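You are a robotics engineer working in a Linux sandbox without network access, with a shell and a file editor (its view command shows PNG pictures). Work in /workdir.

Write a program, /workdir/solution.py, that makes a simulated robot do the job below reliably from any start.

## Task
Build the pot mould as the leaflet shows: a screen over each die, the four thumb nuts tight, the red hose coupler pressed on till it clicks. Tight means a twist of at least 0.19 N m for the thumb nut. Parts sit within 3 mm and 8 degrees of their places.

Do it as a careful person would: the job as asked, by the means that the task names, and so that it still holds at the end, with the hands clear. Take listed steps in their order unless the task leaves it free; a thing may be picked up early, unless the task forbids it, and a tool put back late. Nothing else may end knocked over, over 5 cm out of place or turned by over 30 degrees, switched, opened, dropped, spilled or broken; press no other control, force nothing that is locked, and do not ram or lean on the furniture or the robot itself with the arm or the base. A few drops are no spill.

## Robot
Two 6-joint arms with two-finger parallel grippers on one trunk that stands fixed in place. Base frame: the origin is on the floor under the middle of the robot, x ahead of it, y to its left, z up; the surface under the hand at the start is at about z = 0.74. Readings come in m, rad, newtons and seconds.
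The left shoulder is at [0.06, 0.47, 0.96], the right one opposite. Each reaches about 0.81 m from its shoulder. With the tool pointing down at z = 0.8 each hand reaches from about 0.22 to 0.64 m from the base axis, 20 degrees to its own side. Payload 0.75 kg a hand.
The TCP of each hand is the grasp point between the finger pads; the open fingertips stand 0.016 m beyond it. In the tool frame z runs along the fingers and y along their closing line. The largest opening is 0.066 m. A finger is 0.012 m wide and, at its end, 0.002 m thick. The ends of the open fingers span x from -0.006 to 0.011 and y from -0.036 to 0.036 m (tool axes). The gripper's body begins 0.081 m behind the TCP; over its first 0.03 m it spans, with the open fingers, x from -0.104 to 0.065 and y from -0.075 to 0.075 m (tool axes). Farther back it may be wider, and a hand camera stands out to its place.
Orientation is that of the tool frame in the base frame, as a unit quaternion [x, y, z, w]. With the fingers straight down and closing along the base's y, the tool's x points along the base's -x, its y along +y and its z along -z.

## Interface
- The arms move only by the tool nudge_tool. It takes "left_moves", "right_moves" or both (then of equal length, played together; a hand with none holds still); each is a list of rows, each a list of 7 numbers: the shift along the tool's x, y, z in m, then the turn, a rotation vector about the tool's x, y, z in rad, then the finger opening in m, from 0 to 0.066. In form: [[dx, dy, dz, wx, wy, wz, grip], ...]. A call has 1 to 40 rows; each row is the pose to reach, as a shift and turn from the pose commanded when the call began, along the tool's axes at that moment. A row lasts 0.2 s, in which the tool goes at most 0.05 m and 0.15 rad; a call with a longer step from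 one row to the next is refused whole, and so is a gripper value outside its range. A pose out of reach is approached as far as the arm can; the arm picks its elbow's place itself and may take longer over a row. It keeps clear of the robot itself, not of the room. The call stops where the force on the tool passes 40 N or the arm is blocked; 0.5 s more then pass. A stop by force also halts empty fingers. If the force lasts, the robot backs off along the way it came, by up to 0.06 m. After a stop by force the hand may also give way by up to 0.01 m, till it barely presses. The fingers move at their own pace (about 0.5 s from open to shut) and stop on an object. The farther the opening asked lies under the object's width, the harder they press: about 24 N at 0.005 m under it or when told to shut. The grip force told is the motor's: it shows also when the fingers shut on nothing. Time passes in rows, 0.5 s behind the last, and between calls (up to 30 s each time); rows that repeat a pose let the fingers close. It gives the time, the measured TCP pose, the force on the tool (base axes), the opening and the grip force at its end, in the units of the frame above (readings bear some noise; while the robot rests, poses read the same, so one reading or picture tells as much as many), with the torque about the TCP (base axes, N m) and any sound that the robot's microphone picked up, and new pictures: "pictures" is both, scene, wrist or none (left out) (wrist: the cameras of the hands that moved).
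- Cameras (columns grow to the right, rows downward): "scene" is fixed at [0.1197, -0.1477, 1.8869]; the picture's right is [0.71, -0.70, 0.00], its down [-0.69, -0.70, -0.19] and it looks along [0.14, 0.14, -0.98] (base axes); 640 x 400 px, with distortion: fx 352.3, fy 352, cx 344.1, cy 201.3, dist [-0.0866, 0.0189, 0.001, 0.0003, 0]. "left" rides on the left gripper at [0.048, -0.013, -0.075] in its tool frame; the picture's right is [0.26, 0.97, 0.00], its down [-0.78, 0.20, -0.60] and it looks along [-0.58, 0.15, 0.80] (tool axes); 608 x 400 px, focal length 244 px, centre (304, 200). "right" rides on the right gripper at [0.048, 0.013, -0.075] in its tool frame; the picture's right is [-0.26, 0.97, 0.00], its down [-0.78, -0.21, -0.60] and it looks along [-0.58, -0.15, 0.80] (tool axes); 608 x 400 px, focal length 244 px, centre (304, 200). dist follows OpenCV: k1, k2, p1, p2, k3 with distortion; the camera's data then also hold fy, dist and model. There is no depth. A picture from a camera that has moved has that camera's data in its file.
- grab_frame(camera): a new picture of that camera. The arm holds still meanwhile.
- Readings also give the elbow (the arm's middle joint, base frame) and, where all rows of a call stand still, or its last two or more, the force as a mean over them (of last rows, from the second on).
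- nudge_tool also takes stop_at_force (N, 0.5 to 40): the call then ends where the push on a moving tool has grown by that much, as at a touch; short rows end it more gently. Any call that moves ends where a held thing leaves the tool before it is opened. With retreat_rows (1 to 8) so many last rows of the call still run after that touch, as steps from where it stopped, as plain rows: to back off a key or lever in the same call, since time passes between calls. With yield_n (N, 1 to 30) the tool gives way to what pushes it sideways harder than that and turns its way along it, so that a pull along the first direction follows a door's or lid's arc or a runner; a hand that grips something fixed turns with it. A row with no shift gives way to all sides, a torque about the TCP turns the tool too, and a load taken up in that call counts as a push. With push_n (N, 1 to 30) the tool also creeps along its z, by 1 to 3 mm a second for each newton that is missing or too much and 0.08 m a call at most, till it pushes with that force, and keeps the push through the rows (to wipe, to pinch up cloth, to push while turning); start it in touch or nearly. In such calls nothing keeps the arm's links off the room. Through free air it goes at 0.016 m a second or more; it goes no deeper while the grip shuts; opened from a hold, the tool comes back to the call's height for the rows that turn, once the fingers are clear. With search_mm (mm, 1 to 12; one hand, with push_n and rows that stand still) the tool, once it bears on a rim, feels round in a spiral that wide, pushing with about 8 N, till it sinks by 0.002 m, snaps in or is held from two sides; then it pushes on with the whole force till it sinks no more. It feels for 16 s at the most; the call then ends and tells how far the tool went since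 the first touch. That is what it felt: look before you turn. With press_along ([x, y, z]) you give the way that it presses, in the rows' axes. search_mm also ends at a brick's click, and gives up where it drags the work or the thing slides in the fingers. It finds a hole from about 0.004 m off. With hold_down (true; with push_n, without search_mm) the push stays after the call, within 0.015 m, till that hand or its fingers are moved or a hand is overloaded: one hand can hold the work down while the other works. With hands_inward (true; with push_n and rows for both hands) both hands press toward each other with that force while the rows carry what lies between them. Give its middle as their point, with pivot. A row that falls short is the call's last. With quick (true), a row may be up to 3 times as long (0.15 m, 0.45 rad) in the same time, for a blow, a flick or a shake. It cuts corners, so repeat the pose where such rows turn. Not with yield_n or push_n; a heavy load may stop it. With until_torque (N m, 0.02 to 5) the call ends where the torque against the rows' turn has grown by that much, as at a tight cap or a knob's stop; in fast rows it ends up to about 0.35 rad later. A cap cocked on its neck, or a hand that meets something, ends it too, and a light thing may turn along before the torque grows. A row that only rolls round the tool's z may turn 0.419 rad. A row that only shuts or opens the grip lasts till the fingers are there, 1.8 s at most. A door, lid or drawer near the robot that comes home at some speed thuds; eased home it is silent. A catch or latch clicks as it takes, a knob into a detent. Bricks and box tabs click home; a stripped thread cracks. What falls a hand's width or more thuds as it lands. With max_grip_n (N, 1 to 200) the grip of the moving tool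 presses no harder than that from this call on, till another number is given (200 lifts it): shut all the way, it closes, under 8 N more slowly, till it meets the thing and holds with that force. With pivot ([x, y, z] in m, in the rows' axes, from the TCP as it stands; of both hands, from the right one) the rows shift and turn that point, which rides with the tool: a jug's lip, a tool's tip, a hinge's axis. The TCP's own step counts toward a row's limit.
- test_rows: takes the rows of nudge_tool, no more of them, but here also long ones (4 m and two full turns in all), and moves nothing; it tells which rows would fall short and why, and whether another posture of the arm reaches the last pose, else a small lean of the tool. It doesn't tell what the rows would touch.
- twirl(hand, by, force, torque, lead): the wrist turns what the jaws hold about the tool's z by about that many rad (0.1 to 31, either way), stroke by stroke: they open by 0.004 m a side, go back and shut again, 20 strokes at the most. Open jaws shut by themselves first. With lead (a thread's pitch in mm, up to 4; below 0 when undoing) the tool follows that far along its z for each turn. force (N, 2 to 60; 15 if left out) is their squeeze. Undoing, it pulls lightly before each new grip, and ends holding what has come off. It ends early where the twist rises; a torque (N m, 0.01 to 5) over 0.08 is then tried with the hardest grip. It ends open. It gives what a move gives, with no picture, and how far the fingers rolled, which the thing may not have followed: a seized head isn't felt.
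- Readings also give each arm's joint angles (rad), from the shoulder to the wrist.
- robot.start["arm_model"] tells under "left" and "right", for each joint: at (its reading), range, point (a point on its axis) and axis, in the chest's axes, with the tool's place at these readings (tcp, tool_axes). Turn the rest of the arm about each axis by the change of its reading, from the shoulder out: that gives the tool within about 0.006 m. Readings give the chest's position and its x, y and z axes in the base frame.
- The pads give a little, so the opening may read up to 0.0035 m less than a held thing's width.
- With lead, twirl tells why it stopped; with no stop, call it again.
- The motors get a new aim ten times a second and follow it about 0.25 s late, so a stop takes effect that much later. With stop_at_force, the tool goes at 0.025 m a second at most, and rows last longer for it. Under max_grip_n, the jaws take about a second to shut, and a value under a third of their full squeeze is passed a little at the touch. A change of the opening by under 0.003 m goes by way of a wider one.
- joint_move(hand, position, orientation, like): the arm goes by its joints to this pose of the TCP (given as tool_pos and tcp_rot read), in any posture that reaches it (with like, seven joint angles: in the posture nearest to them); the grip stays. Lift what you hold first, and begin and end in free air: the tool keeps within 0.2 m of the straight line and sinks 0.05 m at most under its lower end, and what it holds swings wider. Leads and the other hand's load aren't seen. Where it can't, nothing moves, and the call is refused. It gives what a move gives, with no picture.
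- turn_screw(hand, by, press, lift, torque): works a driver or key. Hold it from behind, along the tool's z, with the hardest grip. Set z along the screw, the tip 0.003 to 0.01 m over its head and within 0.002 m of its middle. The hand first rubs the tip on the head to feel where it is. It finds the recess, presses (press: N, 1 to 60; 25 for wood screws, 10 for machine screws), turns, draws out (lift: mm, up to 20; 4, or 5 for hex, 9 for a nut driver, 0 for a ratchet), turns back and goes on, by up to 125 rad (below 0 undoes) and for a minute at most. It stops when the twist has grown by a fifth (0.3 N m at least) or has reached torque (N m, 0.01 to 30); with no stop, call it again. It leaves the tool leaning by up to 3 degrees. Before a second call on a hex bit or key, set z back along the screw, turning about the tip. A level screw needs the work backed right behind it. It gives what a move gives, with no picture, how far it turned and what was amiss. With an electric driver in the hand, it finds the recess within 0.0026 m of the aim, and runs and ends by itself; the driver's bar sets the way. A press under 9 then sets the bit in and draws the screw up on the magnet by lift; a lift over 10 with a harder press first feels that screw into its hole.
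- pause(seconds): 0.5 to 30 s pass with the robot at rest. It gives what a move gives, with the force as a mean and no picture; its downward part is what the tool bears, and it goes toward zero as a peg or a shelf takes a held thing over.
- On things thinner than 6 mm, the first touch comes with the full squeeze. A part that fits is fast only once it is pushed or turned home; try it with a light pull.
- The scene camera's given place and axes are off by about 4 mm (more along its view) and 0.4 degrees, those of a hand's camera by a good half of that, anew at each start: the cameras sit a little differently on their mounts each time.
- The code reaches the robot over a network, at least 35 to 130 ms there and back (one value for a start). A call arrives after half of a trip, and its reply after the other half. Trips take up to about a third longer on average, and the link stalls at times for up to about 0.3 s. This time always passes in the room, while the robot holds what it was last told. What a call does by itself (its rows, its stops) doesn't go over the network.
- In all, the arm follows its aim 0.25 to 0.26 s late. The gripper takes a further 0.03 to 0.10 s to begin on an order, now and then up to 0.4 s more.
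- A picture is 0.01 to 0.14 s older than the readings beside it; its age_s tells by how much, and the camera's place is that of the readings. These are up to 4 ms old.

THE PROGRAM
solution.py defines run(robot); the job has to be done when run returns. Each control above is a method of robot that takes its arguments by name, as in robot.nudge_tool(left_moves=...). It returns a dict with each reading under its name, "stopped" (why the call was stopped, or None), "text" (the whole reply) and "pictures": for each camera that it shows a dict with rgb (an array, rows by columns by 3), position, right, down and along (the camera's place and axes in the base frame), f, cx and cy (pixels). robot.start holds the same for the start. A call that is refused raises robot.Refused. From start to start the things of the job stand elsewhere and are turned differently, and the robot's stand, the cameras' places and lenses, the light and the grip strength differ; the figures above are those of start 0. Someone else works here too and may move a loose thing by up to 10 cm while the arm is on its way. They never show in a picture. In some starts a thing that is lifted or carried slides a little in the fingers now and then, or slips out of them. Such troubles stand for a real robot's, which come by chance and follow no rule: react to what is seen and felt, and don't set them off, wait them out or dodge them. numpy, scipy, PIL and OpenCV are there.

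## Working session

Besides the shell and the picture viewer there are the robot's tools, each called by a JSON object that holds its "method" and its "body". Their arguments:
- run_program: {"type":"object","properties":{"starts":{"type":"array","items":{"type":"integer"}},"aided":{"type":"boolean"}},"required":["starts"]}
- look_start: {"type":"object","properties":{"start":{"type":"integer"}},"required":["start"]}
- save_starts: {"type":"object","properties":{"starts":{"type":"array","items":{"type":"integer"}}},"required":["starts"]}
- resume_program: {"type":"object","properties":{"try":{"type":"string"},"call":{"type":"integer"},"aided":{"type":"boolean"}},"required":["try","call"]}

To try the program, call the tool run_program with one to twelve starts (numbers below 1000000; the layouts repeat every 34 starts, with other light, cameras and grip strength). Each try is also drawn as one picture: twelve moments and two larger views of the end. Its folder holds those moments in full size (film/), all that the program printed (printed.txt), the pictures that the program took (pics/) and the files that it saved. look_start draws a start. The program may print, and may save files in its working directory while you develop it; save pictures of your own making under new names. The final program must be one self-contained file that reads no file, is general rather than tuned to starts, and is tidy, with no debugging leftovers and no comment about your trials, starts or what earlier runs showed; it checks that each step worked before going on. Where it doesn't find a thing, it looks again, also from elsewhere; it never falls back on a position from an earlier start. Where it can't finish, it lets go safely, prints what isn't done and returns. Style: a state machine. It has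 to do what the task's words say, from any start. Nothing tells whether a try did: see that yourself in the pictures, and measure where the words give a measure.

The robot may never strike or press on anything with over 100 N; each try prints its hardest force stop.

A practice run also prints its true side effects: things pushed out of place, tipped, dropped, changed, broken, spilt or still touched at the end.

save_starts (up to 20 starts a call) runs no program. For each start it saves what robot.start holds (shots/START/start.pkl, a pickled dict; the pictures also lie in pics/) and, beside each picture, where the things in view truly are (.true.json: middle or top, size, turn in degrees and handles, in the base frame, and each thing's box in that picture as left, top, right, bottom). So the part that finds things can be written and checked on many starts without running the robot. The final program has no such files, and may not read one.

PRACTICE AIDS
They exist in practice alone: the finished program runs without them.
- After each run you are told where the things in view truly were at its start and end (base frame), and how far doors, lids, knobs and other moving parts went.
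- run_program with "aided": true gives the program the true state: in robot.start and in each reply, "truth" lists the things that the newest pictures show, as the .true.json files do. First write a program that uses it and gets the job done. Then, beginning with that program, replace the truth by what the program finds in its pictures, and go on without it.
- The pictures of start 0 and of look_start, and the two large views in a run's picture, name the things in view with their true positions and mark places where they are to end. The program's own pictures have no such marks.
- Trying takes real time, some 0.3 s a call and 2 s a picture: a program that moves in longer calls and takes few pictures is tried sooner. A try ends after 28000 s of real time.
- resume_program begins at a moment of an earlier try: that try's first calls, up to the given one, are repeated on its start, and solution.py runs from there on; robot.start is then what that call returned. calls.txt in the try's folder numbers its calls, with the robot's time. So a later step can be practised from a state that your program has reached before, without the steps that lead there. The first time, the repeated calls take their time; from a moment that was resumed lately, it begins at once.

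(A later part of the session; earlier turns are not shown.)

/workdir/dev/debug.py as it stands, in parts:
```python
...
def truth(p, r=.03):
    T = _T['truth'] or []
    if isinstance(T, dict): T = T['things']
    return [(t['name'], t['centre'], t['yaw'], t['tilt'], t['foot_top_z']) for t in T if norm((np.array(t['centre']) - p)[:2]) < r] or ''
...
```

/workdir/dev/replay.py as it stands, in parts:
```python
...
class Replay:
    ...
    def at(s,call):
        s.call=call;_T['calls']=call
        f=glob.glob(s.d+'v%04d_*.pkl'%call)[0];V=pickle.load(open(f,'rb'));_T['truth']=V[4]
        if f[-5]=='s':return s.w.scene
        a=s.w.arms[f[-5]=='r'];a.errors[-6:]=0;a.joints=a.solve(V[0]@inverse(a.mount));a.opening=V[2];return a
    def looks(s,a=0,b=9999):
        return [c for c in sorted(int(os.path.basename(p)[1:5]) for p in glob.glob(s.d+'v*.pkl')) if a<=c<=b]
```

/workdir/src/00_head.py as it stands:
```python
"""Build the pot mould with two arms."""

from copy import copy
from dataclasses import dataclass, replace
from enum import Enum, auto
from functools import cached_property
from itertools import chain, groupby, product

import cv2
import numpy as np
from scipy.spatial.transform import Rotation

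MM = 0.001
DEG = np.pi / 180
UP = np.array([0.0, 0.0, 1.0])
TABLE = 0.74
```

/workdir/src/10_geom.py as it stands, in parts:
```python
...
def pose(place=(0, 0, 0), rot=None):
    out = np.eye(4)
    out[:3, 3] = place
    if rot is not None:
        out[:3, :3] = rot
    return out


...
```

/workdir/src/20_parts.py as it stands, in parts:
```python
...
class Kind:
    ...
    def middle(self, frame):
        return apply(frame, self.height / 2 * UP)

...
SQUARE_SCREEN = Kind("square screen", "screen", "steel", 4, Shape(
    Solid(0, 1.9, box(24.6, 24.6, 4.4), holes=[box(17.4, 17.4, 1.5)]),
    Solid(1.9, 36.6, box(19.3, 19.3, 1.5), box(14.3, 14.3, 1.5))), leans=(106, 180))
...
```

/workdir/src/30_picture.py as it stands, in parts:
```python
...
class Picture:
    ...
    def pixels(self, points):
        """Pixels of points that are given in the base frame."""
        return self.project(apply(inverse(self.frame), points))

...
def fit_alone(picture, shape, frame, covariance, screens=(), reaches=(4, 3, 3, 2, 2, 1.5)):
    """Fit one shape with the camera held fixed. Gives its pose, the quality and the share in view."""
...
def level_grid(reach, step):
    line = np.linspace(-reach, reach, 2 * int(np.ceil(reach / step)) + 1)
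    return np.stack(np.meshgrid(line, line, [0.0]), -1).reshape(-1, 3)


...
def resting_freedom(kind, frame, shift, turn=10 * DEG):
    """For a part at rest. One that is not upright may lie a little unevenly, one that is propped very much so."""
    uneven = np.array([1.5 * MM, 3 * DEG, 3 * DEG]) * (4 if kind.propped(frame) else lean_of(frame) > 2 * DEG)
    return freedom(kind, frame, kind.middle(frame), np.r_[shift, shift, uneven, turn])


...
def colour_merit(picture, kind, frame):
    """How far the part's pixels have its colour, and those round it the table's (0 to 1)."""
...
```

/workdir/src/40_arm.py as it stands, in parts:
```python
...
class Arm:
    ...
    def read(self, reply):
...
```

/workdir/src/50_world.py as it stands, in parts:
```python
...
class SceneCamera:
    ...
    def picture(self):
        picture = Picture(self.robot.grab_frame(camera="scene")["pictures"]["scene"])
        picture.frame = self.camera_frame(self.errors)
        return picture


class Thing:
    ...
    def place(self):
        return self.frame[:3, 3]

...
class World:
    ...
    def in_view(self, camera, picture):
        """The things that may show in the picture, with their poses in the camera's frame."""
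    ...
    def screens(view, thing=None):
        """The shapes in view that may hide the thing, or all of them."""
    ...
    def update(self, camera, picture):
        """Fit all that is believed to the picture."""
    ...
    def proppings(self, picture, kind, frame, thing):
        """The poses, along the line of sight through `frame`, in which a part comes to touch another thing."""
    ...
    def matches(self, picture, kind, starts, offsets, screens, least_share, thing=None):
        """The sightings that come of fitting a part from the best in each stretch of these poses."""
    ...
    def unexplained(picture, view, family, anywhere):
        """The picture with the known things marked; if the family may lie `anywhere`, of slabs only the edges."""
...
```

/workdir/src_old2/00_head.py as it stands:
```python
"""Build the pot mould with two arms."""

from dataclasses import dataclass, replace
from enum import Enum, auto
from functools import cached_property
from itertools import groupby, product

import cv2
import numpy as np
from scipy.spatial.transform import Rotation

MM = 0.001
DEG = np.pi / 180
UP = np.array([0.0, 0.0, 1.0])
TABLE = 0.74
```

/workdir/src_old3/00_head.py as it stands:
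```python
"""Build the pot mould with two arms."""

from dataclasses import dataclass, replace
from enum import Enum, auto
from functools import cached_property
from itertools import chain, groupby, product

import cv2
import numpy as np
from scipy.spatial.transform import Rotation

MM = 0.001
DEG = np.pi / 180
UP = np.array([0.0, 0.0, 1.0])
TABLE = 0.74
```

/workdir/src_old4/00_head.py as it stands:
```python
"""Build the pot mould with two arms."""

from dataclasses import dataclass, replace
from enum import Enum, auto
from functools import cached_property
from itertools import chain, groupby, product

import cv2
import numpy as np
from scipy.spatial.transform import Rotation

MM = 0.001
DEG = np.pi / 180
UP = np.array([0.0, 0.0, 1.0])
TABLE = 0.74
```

View /workdir/tmp/m.jpg

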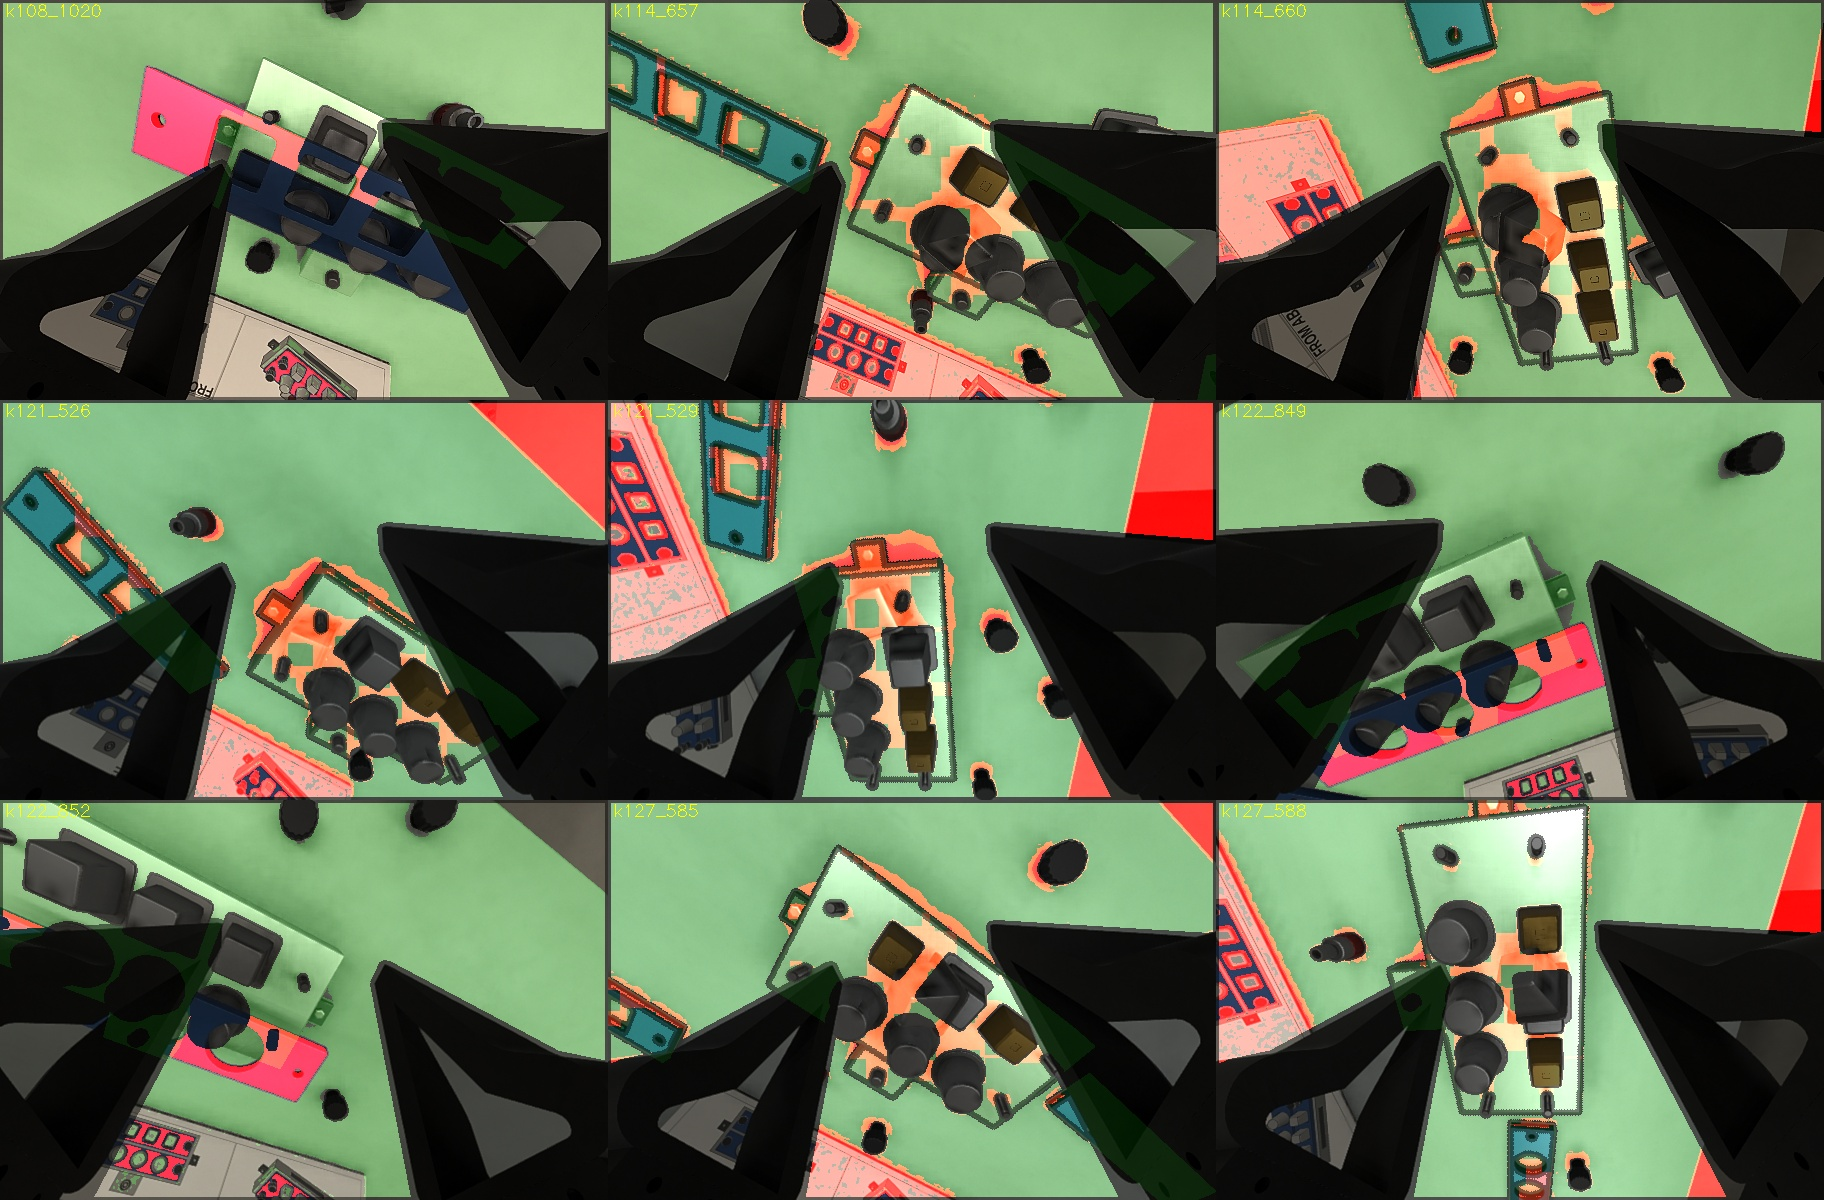

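```bash
cd /workdir && export OMP_NUM_THREADS=1; cat > tmp/r2.py <<'EOF'
exec(open('/workdir/dev/replay.py').read())
TR={'114':(.503,-.071,.806),'121':(.485,-.033,.791),'127':(.424,-.048,.809),'120':(.562,-.065,.793)}
PL={'114':(.495,-.02),'121':(.495,.08),'127':(.445,-.02),'120':(.545,.03)}
for spec in sys.argv[1:]:
    run,start,a,b=spec.split(':');R=Replay(run,start,int(a));j=R.job;w=R.w
    fam='screen';kind=SQUARE_SCREEN;mid=np.array(TR[start]);mid[:2]+=w.plate.place[:2]-PL[start]
    for c in R.looks(int(a),int(b)):
        cam=R.at(c);pic0=cam.picture();w.update(cam,pic0);view=w.in_view(cam,pic0);pic=w.unexplained(pic0,view,fam,True)
        t=time.time();st_=w.proppings(pic,kind,pose(mid-kind.height/2*UP),None)
        fits=sorted(w.matches(pic,kind,st_,level_grid(.016,.002),w.screens(view),.6),key=lambda f:-f.merit)
        print(spec,c,len(st_),'%.0fs'%(time.time()-t),pic.pixels(mid).round(),[x[2:4] for x in truth(mid,.012)])
        for f in fits[:3]:print('    %.2f col %.2f'%(f.merit,colour_merit(pic,kind,f.frame)),(kind.middle(f.frame)-mid)*1e3,f.frame[:3,2],np.array(fit_alone(pic,kind.shape,f.frame,resting_freedom(kind,f.frame,.002),w.screens(view),(2,))[1:]))
EOF
python3 tmp/r2.py 025:114:655:663 025:121:524:532 > tmp/o1.txt & python3 tmp/r2.py 025:127:583:591 025:120:480:488 > tmp/o2.txt; wait; cat tmp/o1.txt tmp/o2.txt; for s in 114 121 127 120; do grep "sighted" runs/025_start$s/log.txt | sort -k10 -n | tail -2; done
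```

```text
025:114:655:663 657 728 5s [359. 234.] [(167.0, 56)]
    0.52 col 1.00 [ 2.36  2.85 -5.45] [-0.76  0.24  0.61] [0.62 0.72]
    0.44 col 1.00 [-12.58 -13.46  24.07] [ 0.94 -0.28  0.2 ] [0.51 0.93]
    0.43 col 1.00 [-12.45 -13.16  23.69] [ 0.94 -0.27  0.2 ] [0.51 0.92]
025:114:655:663 660 728 5s [319. 235.] [(167.0, 56)]
    0.40 col 1.00 [ -5.64 -16.06  27.65] [ 1.   -0.   -0.01] [0.48 0.93]
    0.36 col 1.00 [ -2.96 -14.39  27.17] [ 0.55 -0.7  -0.46] [0.42 0.88]
    0.34 col 1.00 [-0.32 -9.68 14.47] [ 0.95 -0.01  0.32] [0.42 0.88]
025:114:655:663 663 728 5s [375. 187.] [(167.0, 56)]
    0.57 col 0.93 [ 0.02  0.35 -0.58] [-0.71  0.23  0.66] [0.66 0.8 ]
    0.52 col 0.94 [-13.27  -2.7   26.39] [ 0.93 -0.26  0.25] [0.61 0.64]
    0.50 col 0.97 [-8.92 -3.45 16.65] [-0.66 -0.13  0.74] [0.58 0.65]
025:121:524:532 526 728 4s [309. 245.] [(17.0, 105)]
    0.48 col 1.00 [-4.15 -6.91 14.08] [ 0.27 -0.93 -0.25] [0.49 0.92]
    0.39 col 1.00 [ 7.6   0.52 -0.43] [ 0.24 -0.93 -0.26] [0.46 0.93]
    0.36 col 1.00 [-7.19 -6.05  9.07] [ 0.25 -0.93 -0.26] [0.39 0.96]
025:121:524:532 529 728 5s [269. 210.] [(17.0, 105)]
    0.47 col 1.00 [ -7.08 -11.13  20.22] [ 0.24 -0.92 -0.32] [0.56 0.91]
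    0.38 col 0.96 [-6.75 -0.1   9.54] [-0.01 -0.85 -0.52] [0.45 0.95]
    0.38 col 1.00 [ -5.57 -10.34  21.07] [-0.01 -0.1   0.99] [0.44 0.72]
025:121:524:532 532 728 5s [358. 235.] [(17.0, 105)]
    0.40 col 1.00 [-2.77  4.58 14.15] [ 0.24 -0.97  0.07] [0.45 0.93]
    0.38 col 1.00 [-1.41  1.16  6.25] [ 0.23 -0.95 -0.21] [0.47 0.89]
    0.38 col 1.00 [-13.74   0.08  22.37] [0.84 0.47 0.27] [0.46 0.68]
025:127:583:591 585 728 5s [310. 196.] [(13.0, 55)]
    0.43 col 1.00 [-7.5  -3.89 21.5 ] [ 0.2  -0.39  0.9 ] [0.5  0.91]
    0.38 col 1.00 [-1.24 -0.34  1.95] [ 0.3  -0.67  0.68] [0.46 0.91]
    0.36 col 1.00 [-18.19 -21.34  21.55] [ 0.99 -0.03  0.17] [0.43 0.97]
025:127:583:591 588 728 5s [311. 181.] [(13.0, 55)]
    0.65 col 0.98 [-0.19  0.64 -1.78] [ 0.38 -0.74  0.55] [0.76 1.  ]
    0.63 col 0.99 [-0.15  0.68 -1.62] [ 0.37 -0.73  0.57] [0.76 1.  ]
    0.40 col 1.00 [-1.74 -6.13 21.23] [ 0.05 -0.49  0.87] [0.46 0.97]
025:127:583:591 591 728 5s [320. 204.] [(13.0, 55)]
    0.37 col 1.00 [-20.86 -13.33  20.59] [-0.77 -0.59 -0.24] [0.49 0.96]
    0.36 col 1.00 [-21.46 -11.6   18.23] [-0.77 -0.59 -0.24] [0.42 0.97]
    0.32 col 1.00 [-23.69 -10.29  23.07] [-0.76 -0.6  -0.25] [0.38 0.96]
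025:120:480:488 482 728 4s [321. 268.] [(-6.0, 102)]
    0.41 col 1.00 [-5.42 -4.21  9.  ] [ 0.53 -0.46  0.71] [0.48 0.69]
    0.40 col 1.00 [-9.78 -5.81 13.23] [ 1.   -0.09  0.01] [0.46 0.74]
    0.33 col 1.00 [-12.58  -4.92  10.98] [-0.47 -0.01 -0.88] [0.38 0.64]
025:120:480:488 485 728 5s [251. 237.] [(-6.0, 102)]
    0.40 col 1.00 [-5.32 -6.53 16.42] [-0.12  0.02  0.99] [0.48 0.7 ]
    0.38 col 1.00 [-16.46 -17.46  24.42] [-0.96  0.11 -0.27] [0.46 0.57]
    0.37 col 1.00 [-6.43 -2.57 13.57] [ 0.22  0.73 -0.65] [0.44 0.61]
025:120:480:488 488 728 5s [387. 240.] [(-6.0, 102)]
    0.43 col 1.00 [-22.03  -3.86  14.2 ] [ 0.89 -0.09  0.46] [0.49 0.87]
    0.39 col 1.00 [-19.28  -0.81  11.17] [ 0.87 -0.09  0.48] [0.5  0.75]
    0.37 col 0.99 [-9.23 -0.56  3.69] [-0.53  0.03 -0.85] [0.43 0.75]
[996 1774s] sighted square screen (405.9 48.2 777.0 y75.7 l63.9) 0.44
[996 1774s] sighted square screen (423.6 -52.7 763.9 y-3.3 l105.3) 0.28
[801 1558s] sighted square screen (586.2 -216.8 783.4 y158.1 l118.5) 0.27
[804 1580s] sighted square screen (677.2 -42.6 765.0 y-78.7 l109.0) 0.27
[892 1770s] sighted square screen (720.0 -158.2 740.0 y1.7 l0.0) 0.28
[895 1790s] sighted square screen (703.8 -144.6 763.7 y-131.4 l105.6) 0.26
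[733 1414s] sighted square screen (481.3 -48.6 789.7 y168.3 l140.1) 0.37
[733 1414s] sighted square screen (486.4 25.1 776.4 y-129.8 l177.3) 0.35
```

```bash
cd /workdir && ls && wc -l src/* && cat dev/build.sh && cat dev/clean.py && python3 dev/clean.py
```

```text
dev
pics
runs
shots
solution.py
src
src_old1
src_old2
src_old3
src_old4
start0
tmp
    18 src/00_head.py
   185 src/10_geom.py
   150 src/20_parts.py
   302 src/30_picture.py
   242 src/40_arm.py
   469 src/50_world.py
   369 src/60_plan.py
   602 src/90_job.py
  2337 total
#!/bin/bash
# build.sh [experiment.py]: development build
cd /workdir
cat src/00_head.py dev/debug.py src/[1-9]*.py "$@" > solution.py
(cd tmp; python3 -c "exec(open('../solution.py').read())")
"""clean build: src/*.py without the development hooks -> solution.py"""
import ast, glob, re, builtins, sys
src = ''.join(open(f).read() for f in ['/workdir/src/00_head.py'] + sorted(glob.glob('/workdir/src/[1-9]*.py')))
HOOKS = {'log', 'note', 'record', 'trace', 'checkpoint'}
def hook(n):
    if isinstance(n, ast.Expr):
        v = n.value.body if isinstance(n.value, ast.IfExp) else n.value
        return isinstance(v, ast.Call) and isinstance(v.func, ast.Name) and v.func.id in HOOKS
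    return isinstance(n, ast.Assign) and '_Counted' in ast.unparse(n)
drop = set()
for n in ast.walk(ast.parse(src)):
    if hook(n): drop |= set(range(n.lineno, n.end_lineno + 1))
out = ''.join(l for i, l in enumerate(src.splitlines(True), 1) if i not in drop).rstrip('\n') + '\n'
tree = ast.parse(out)
G = {}; exec(compile(out, 'solution.py', 'exec'), G)
# undefined / unused names
import symtable
def walk(t):
    for s in t.get_symbols():
        if s.is_global() and not s.is_assigned() and s.is_referenced() and s.get_name() not in G and not hasattr(builtins, s.get_name()): print('UNDEFINED', s.get_name(), 'in', t.get_name())
    for c in t.get_children(): walk(c)
walk(symtable.symtable(out, 's', 'exec'))
words = re.findall(r'[A-Za-z_]\w*', re.sub(r'""".*?"""|#.*?$', '', out, flags=re.S | re.M))
from collections import Counter
C = Counter(words)
for n in ast.walk(tree):
    if isinstance(n, (ast.FunctionDef, ast.ClassDef)) and C[n.name] == 1 and C[n.name.upper()] == 0 and not n.name.startswith('__') and n.name != 'run': print('UNUSED', n.name)
    if isinstance(n, ast.Name) and isinstance(n.ctx, ast.Store) and C[n.id] == 1: print('UNUSED', n.id)
    if isinstance(n, ast.Attribute) and isinstance(n.ctx, ast.Store) and C[n.attr] == 1: print('UNUSED attr', n.attr)
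    if isinstance(n, ast.alias) and C[n.asname or n.name] == 1: print('UNUSED import', n.name)
    if isinstance(n, ast.FunctionDef):
        st = {m.id for m in ast.walk(n) if isinstance(m, ast.Name) and isinstance(m.ctx, ast.Store)} | {a.arg for a in n.args.args}
        ld = {m.id for m in ast.walk(n) if isinstance(m, ast.Name) and isinstance(m.ctx, ast.Load)}
        for v in st - ld - {'_', 'self', 'cls'}: print('UNUSED local', v, 'in', n.name)
for i, l in enumerate(out.splitlines(), 1):
    if len(l) > 120: print('LONG', i, len(l))
open(sys.argv[1] if len(sys.argv) > 1 else '/workdir/solution.py', 'w').write(out)
print(len(out.splitlines()), 'lines')
UNUSED attr squeeze
LONG 1584 122
LONG 1907 121
2310 lines
```

```bash
cd /workdir && cat src/00_head.py src/10_geom.py src/20_parts.py
```

```text
"""Build the pot mould with two arms."""

from copy import copy
from dataclasses import dataclass, replace
from enum import Enum, auto
from functools import cached_property
from itertools import chain, groupby, product

import cv2
import numpy as np
from scipy.spatial.transform import Rotation

MM = 0.001
DEG = np.pi / 180
UP = np.array([0.0, 0.0, 1.0])
TABLE = 0.74


# ---------------------------------------------------------------------------------------------
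# Poses
# ---------------------------------------------------------------------------------------------

def rot_y(a):
    c, s = np.cos(a), np.sin(a)
    return np.array([[c, 0, s], [0, 1, 0], [-s, 0, c]])


def rot_z(a):
    c, s = np.cos(a), np.sin(a)
    return np.array([[c, -s, 0], [s, c, 0], [0, 0, 1]])


def rot_of(vector):
    return cv2.Rodrigues(np.asarray(vector, float))[0]


def vec_of(rot):
    return Rotation.from_matrix(rot).as_rotvec()


def pose(place=(0, 0, 0), rot=None):
    out = np.eye(4)
    out[:3, 3] = place
    if rot is not None:
        out[:3, :3] = rot
    return out


def inverse(frame):
    return pose(-frame[:3, :3].T @ frame[:3, 3], frame[:3, :3].T)


def apply(frame, points):
    return np.asarray(points) @ frame[:3, :3].T + frame[:3, 3]


def nudged(frame, step):
    """The frame shifted and turned by a 6-vector along its own axes."""
    return frame @ pose(step[:3], rot_of(step[3:]))


def between(first, second):
    """The 6-vector that nudges the first frame into the second."""
    delta = inverse(first) @ second
    return np.r_[delta[:3, 3], vec_of(delta[:3, :3])]


def adjoint(frame):
    """Turns a nudge of a frame's child into the same motion as a nudge of the frame itself."""
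    rot = frame[:3, :3]
    return np.block([[rot, np.cross(frame[:3, 3], rot.T).T], [np.zeros((3, 3)), rot]])


def shifted(frame, x=0.0, y=0.0, z=0.0):
    return pose((x, y, z)) @ frame


def turned(frame, pivot, rot):
    return pose(pivot, rot) @ pose(-pivot) @ frame


def yaw_of(frame):
    return np.arctan2(frame[1, 0] - frame[0, 1], frame[0, 0] + frame[1, 1])


def lean_of(frame):
    return np.arccos(np.clip(frame[2, 2], -1, 1))


def wrap(angle, period=2 * np.pi):
    return (angle + period / 2) % period - period / 2


def norm(vector):
    return float(np.linalg.norm(vector))


# ---------------------------------------------------------------------------------------------
# Shapes: convex solids whose edges are matched against pictures
# ---------------------------------------------------------------------------------------------

def disc(radius, x=0.0, y=0.0, sides=24):
    a = (np.arange(sides) + 0.5) * 2 * np.pi / sides
    return np.c_[x + radius * np.cos(a), y + radius * np.sin(a)]


def box(half_x, half_y, corner=0.0, x=0.0, y=0.0):
    points = []
    for k, (sx, sy) in enumerate(((1, 1), (-1, 1), (-1, -1), (1, -1))):
        for a in (np.linspace(0, 1, 3 if corner else 1) + k) * np.pi / 2:
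            points.append((x + sx * (half_x - corner) + corner * np.cos(a),
                           y + sy * (half_y - corner) + corner * np.sin(a)))
    return np.array(points)


class Solid:
    """A frustum between two outlines, with optional through holes. Arguments are in mm."""

    def __init__(self, z0, z1, bottom, top=None, holes=(), step=1.5):
        top = bottom if top is None else top
        self.samples = []
        lower, upper, normals = self.add_wall(z0, z1, bottom, top, step)
        for hole in holes:
            self.add_wall(z0, z1, hole[::-1], hole[::-1], step)
        self.samples = np.vstack(self.samples)
        self.corners = np.vstack([lower, upper])
        self.normals = np.vstack([normals, UP, -UP])
        self.offsets = np.r_[(normals * lower).sum(1), z1 * MM, -z0 * MM]
        self.middle = self.corners.mean(0)
        self.radius = np.linalg.norm(self.corners - self.middle, axis=1).max()
        self.holes = []
        for hole in holes:
            side = np.roll(hole, -1, 0) - hole
            out = np.c_[side[:, 1], -side[:, 0]] / np.linalg.norm(side, axis=1)[:, None]
            self.holes.append((out, (out * hole).sum(1) * MM))

    def add_wall(self, z0, z1, bottom, top, step):
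        """Sample a wall's edges as rows of: point, tangent, both face normals, length, sharpness."""
        lower = np.c_[bottom, np.full(len(bottom), z0)] * MM
        upper = np.c_[top, np.full(len(top), z1)] * MM
        normals = np.cross(np.roll(lower, -1, 0) - lower, upper - lower)
        normals /= np.linalg.norm(normals, axis=1)[:, None]
        for i, normal in enumerate(normals):
            j = (i + 1) % len(lower)
            for a, b, other in ((lower[i], lower[j], -UP), (upper[i], upper[j], UP),
                                (lower[i], upper[i], normals[i - 1])):
                length = norm(b - a)
                count = max(1, round(length / (step * MM)))
                points = a + np.outer((np.arange(count) + 0.5) / count, b - a)
                rest = np.r_[(b - a) / length, normal, other, length / count, normal @ other < 0.5]
                self.samples.append(np.c_[points, np.tile(rest, (count, 1))])
        return lower, upper, normals

    def gaps(self, points):
        """How far each point lies outside, at least."""
        return (points @ self.normals.T - self.offsets).max(1)

    def hides(self, eye, points):
        """Which of the points this solid hides from the eye."""
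        rays = points - eye
        to_middle = self.middle - eye
        along = rays @ to_middle / np.linalg.norm(rays, axis=1)
        near = np.flatnonzero(to_middle @ to_middle - along ** 2 < self.radius ** 2)
        hidden = np.zeros(len(points), bool)
        if len(near):
            rate = rays[near] @ self.normals.T + 1e-12
            t = (self.offsets - 0.2 * MM - self.normals @ eye) / rate
            enter = np.where(rate < 0, t, 0).max(1)
            leave = np.where(rate > 0, t, 1).min(1).clip(max=1)
            hit = enter < leave
            for out, offsets in self.holes:
                through = [((eye[:2] + rays[near, :2] * s[:, None]) @ out.T < offsets + 0.2 * MM).all(1)
                           for s in (enter, leave)]
                hit &= ~(through[0] & through[1])
            hidden[near] = hit
        return hidden


class Shape:
    """A rigid set of solids; its origin is the middle of its foot."""

    def __init__(self, *solids):
        self.solids = solids
        self.samples = np.vstack([s.samples for s in solids])
        self.corners = np.vstack([s.corners for s in solids])

    def gaps(self, points):
        return np.min([s.gaps(points) for s in self.solids], axis=0)

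    def hides(self, eye, points):
        return np.any([s.hides(eye, points) for s in self.solids], axis=0)

    def edges(self, eye):
        """The samples that show as edges from the eye, and which of them are outlines."""
        sight = eye - self.samples[:, :3]
        first = (sight * self.samples[:, 6:9]).sum(1) > 0
        second = (sight * self.samples[:, 9:12]).sum(1) > 0
        outline = first != second
        keep = np.flatnonzero(outline | (first & (self.samples[:, 13] > 0)))
        keep = keep[~self.hides(eye, self.samples[keep, :3])]
        return self.samples[keep], outline[keep]


# ---------------------------------------------------------------------------------------------
# The kit (sizes in mm)
# ---------------------------------------------------------------------------------------------

DECK, ROW, PITCH, STUD_Y, STUD_TOP = 32, 32, 60, 116, 53
NIPPLE_X, BLOCK_TOP, NIPPLE_TOP, PEG_TOP = 94, 23.3, 35, 41
COLUMNS = (PITCH, 0, -PITCH)

PLATE = Shape(
    Solid(0, 31.1, box(67.1, 139.2), step=3),
    Solid(0, BLOCK_TOP, box(22.8, 31.6, x=88.8), step=3),
    Solid(0, 7.3, box(13.8, 163.9), step=2),
    Solid(BLOCK_TOP, NIPPLE_TOP, disc(6, NIPPLE_X, 0, 16)),
    *[Solid(31.1, PEG_TOP, disc(7.9, ROW, y)) for y in COLUMNS],
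    *[Solid(31.1, PEG_TOP, box(7.7, 7.7, 0, -ROW, y)) for y in COLUMNS],
    *[Solid(31.1, STUD_TOP, disc(4, x, y, 16)) for x in (ROW, -ROW) for y in (STUD_Y, -STUD_Y)])

LEAFLET = Shape(Solid(4, 268, box(1, 209), box(1, 209, x=158), step=6))
LEAFLET_ROOM = Solid(0, 275, box(110, 214, x=105), box(28, 214, x=187))      # with its stand and a margin


def bar_shape(window):
    holes = [window + (0, y) for y in COLUMNS] + [disc(4.65, 0, y, 16) for y in (STUD_Y, -STUD_Y)]
    return Shape(Solid(0, 9.3, box(28.35, 128.9), holes=holes, step=2.5))


@dataclass(frozen=True, eq=False)
class Kind:
    name: str
    family: str
    colour: str
    folds: int          # how many turns about its axis look alike; 0 for a round part
    shape: Shape
    weight: float = 0.3
    leans: tuple = ()   # at which it can rest when it has toppled, in degrees; the first is on its side

    @cached_property
    def height(self):
        return self.shape.corners[:, 2].max()

    @cached_property
    def radius(self):
        return np.linalg.norm(self.shape.corners[:, :2], axis=1).max()

    def middle(self, frame):
        return apply(frame, self.height / 2 * UP)

    def resting(self, place, rot):
        """The part's pose when it is turned so and rests on a level surface with its middle over a place."""
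        frame = pose(rot=rot)
        return pose(place - np.r_[self.middle(frame)[:2], apply(frame, self.shape.corners)[:, 2].min()], rot)

    def rests(self, place, toppled):
        """The poses in which the part may be found at a place."""
        yaws = {0: [0], 2: range(0, 180, 4), 4: range(0, 90, 10)}[self.folds]
        return [self.resting(place, rot_z(yaw * DEG) @ rot_y(lean * DEG))
                for lean in (0, *self.leans * toppled) for yaw in (range(0, 360, 12) if lean % 180 else yaws)]

    def tumbles(self, frame):
        """All the ways in which a part that seems to be at `frame` may be turned when something props it."""
        if self.family == "bar":
            return [rot_z(yaw_of(frame) + yaw * DEG) @ rot_of((pitch * DEG, 0, 0)) @ rot_y(roll * DEG)
                    for yaw, pitch, roll in product(range(-6, 7, 3), range(-16, 17, 4), range(-28, 29, 14))]
        return [rot_z(yaw) @ rot_y(lean) @ rot_z(spin * DEG)
                for lean in np.linspace(0, np.pi, 13) for spin in range(0, 90, 23 if self.folds else 90)
                for yaw in np.linspace(0, 2 * np.pi, 1 + int(23 * np.sin(lean)), endpoint=False)]

    def toppled(self, frame):
        return bool(self.leans) and lean_of(frame) > 32 * DEG

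    def propped(self, frame):
        """Does the part need more than the table to rest on in this pose?"""
        lean = lean_of(frame)
        askew = min(lean, 1) * self.radius > 2 * MM and all(abs(lean / DEG - rest) > 7 for rest in self.leans)
        return askew or apply(frame, self.shape.corners)[:, 2].min() > TABLE + 4 * MM


ROUND_DIE = Kind("round die", "die", "brass", 0, Shape(
    Solid(0, 32.6, disc(18.7, sides=40), disc(14, sides=40))), 1.6, (98, 180))
SQUARE_DIE = Kind("square die", "die", "brass", 4, Shape(
    Solid(0, 32.6, box(16.7, 16.7, 2.6), box(12.6, 12.6, 2.6))), 1.6, (97, 180))
ROUND_SCREEN = Kind("round screen", "screen", "steel", 0, Shape(
    Solid(0, 1.9, disc(26.1, sides=40), holes=[disc(19.4, sides=40)]),
    Solid(1.9, 36.6, disc(21.4, sides=40), disc(15.9, sides=40))), leans=(106, 180))
SQUARE_SCREEN = Kind("square screen", "screen", "steel", 4, Shape(
    Solid(0, 1.9, box(24.6, 24.6, 4.4), holes=[box(17.4, 17.4, 1.5)]),
    Solid(1.9, 36.6, box(19.3, 19.3, 1.5), box(14.3, 14.3, 1.5))), leans=(106, 180))
ROUND_BAR = Kind("round-hole bar", "bar", "blue", 2, bar_shape(disc(22.95, sides=40)), 3.2)
SQUARE_BAR = Kind("square-hole bar", "bar", "blue", 2, bar_shape(box(20.7, 20.7, 4.3)), 3.2)
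NUT = Kind("thumb nut", "nut", "black", 0, Shape(
    Solid(0, 14.7, disc(8.65)), Solid(14.7, 26.8, disc(13.6))), leans=(90, 72, 180))
COUPLER = Kind("hose coupler", "coupler", "red", 0, Shape(
    Solid(0, 12.8, disc(11.9)), Solid(12.8, 26.1, disc(10.2)),
    Solid(26.1, 44.3, disc(5.8, sides=16), disc(5.3, sides=16), holes=[disc(3.6, sides=16)])), leans=(97,))
BASE = Kind("base plate", "plate", "steel", 1, PLATE)

KINDS = (ROUND_DIE, SQUARE_DIE, ROUND_SCREEN, SQUARE_SCREEN, ROUND_BAR, SQUARE_BAR, NUT, COUPLER)
COUNTS = {"bar": 2, "die": 6, "nut": 4, "coupler": 1, "screen": 6}
FASTENINGS = {NUT: 2, COUPLER: 1}


def kinds_of(family):
    return [kind for kind in KINDS if kind.family == family]


# One finger in the tool frame, y counted from its pad: its outline as the hand's camera sees it,
# and convex pieces that cover it.
FINGER_OUTLINE = np.array([[[16.95, 19.5, -25], [8.6, 2.25, 15.65]], [[6.5, 0.1, 15.6], [-0.9, 0, 15.4]],
                           [[-0.9, 0, 15.4], [-14.5, 3.7, -22.7]]]) * MM
FINGER_PIECES = [np.array(piece) * MM for piece in (
    [[8.6, 0, 15.7], [8.6, 2.3, 15.7], [-1, 0, 15.5], [-1, 2.3, 15.5], [24, 34, -59], [24, 7, -59],
     [-28, 7, -59], [-28, 34, -59]],
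    [[x, y, z] for y in (7, 30) for x, z in ((14, -36), (22, -40), (25, -48), (22, -56), (15, -59),
                                             (15, -80), (-28, -80), (-28, -59))])]


def both_fingers(points, opening):
    return [(points + (0, opening / 2, 0)) * (1, side, 1) for side in (1, -1)]


@dataclass(eq=False)
class Slot:
    """A place for a part, in the plate's frame. A spare one is a free spot on the table."""
    kind: Kind
    frame: np.ndarray
    entry: float = 0.0      # how far above its seat the part can first touch something
    mouth: float = 0.0      # how far above its seat the close fit begins
    drop: float = 0.0       # how far above its seat it is let go, where the fingers have no room below
    fastenings: int = 0     # how often the part is still to be felt tight or heard to click
    spare: bool = False
    filled: bool = False
    tries: int = 0


def leaflet_steps():
    """The slots, grouped and ordered as the leaflet has them."""
    def row(kind, x, ys, seat, entry, mouth, drop=0):
        heights = np.array([entry - seat, mouth - seat, drop]) * MM
        return [Slot(kind, pose(np.array([x, y, seat]) * MM), *heights, FASTENINGS.get(kind, 0)) for y in ys]
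    die_top, screen_top, flange, clamp = DECK + 34, DECK + 37, DECK + 2.3, DECK + 12.3
    return [row(ROUND_DIE, ROW, COLUMNS, DECK, PEG_TOP, PEG_TOP),
            row(SQUARE_DIE, -ROW, COLUMNS, DECK, PEG_TOP, PEG_TOP),
            row(ROUND_SCREEN, ROW, COLUMNS, DECK, die_top, die_top),
            row(SQUARE_SCREEN, -ROW, COLUMNS, DECK, die_top, die_top),
            row(ROUND_BAR, ROW, [0], flange, screen_top, STUD_TOP, 8),
            row(SQUARE_BAR, -ROW, [0], flange, screen_top, STUD_TOP, 8),
            [slot for x in (ROW, -ROW) for slot in row(NUT, x, (STUD_Y, -STUD_Y), clamp, STUD_TOP, STUD_TOP)],
            row(COUPLER, NIPPLE_X, [0], BLOCK_TOP, NIPPLE_TOP, NIPPLE_TOP)]
```

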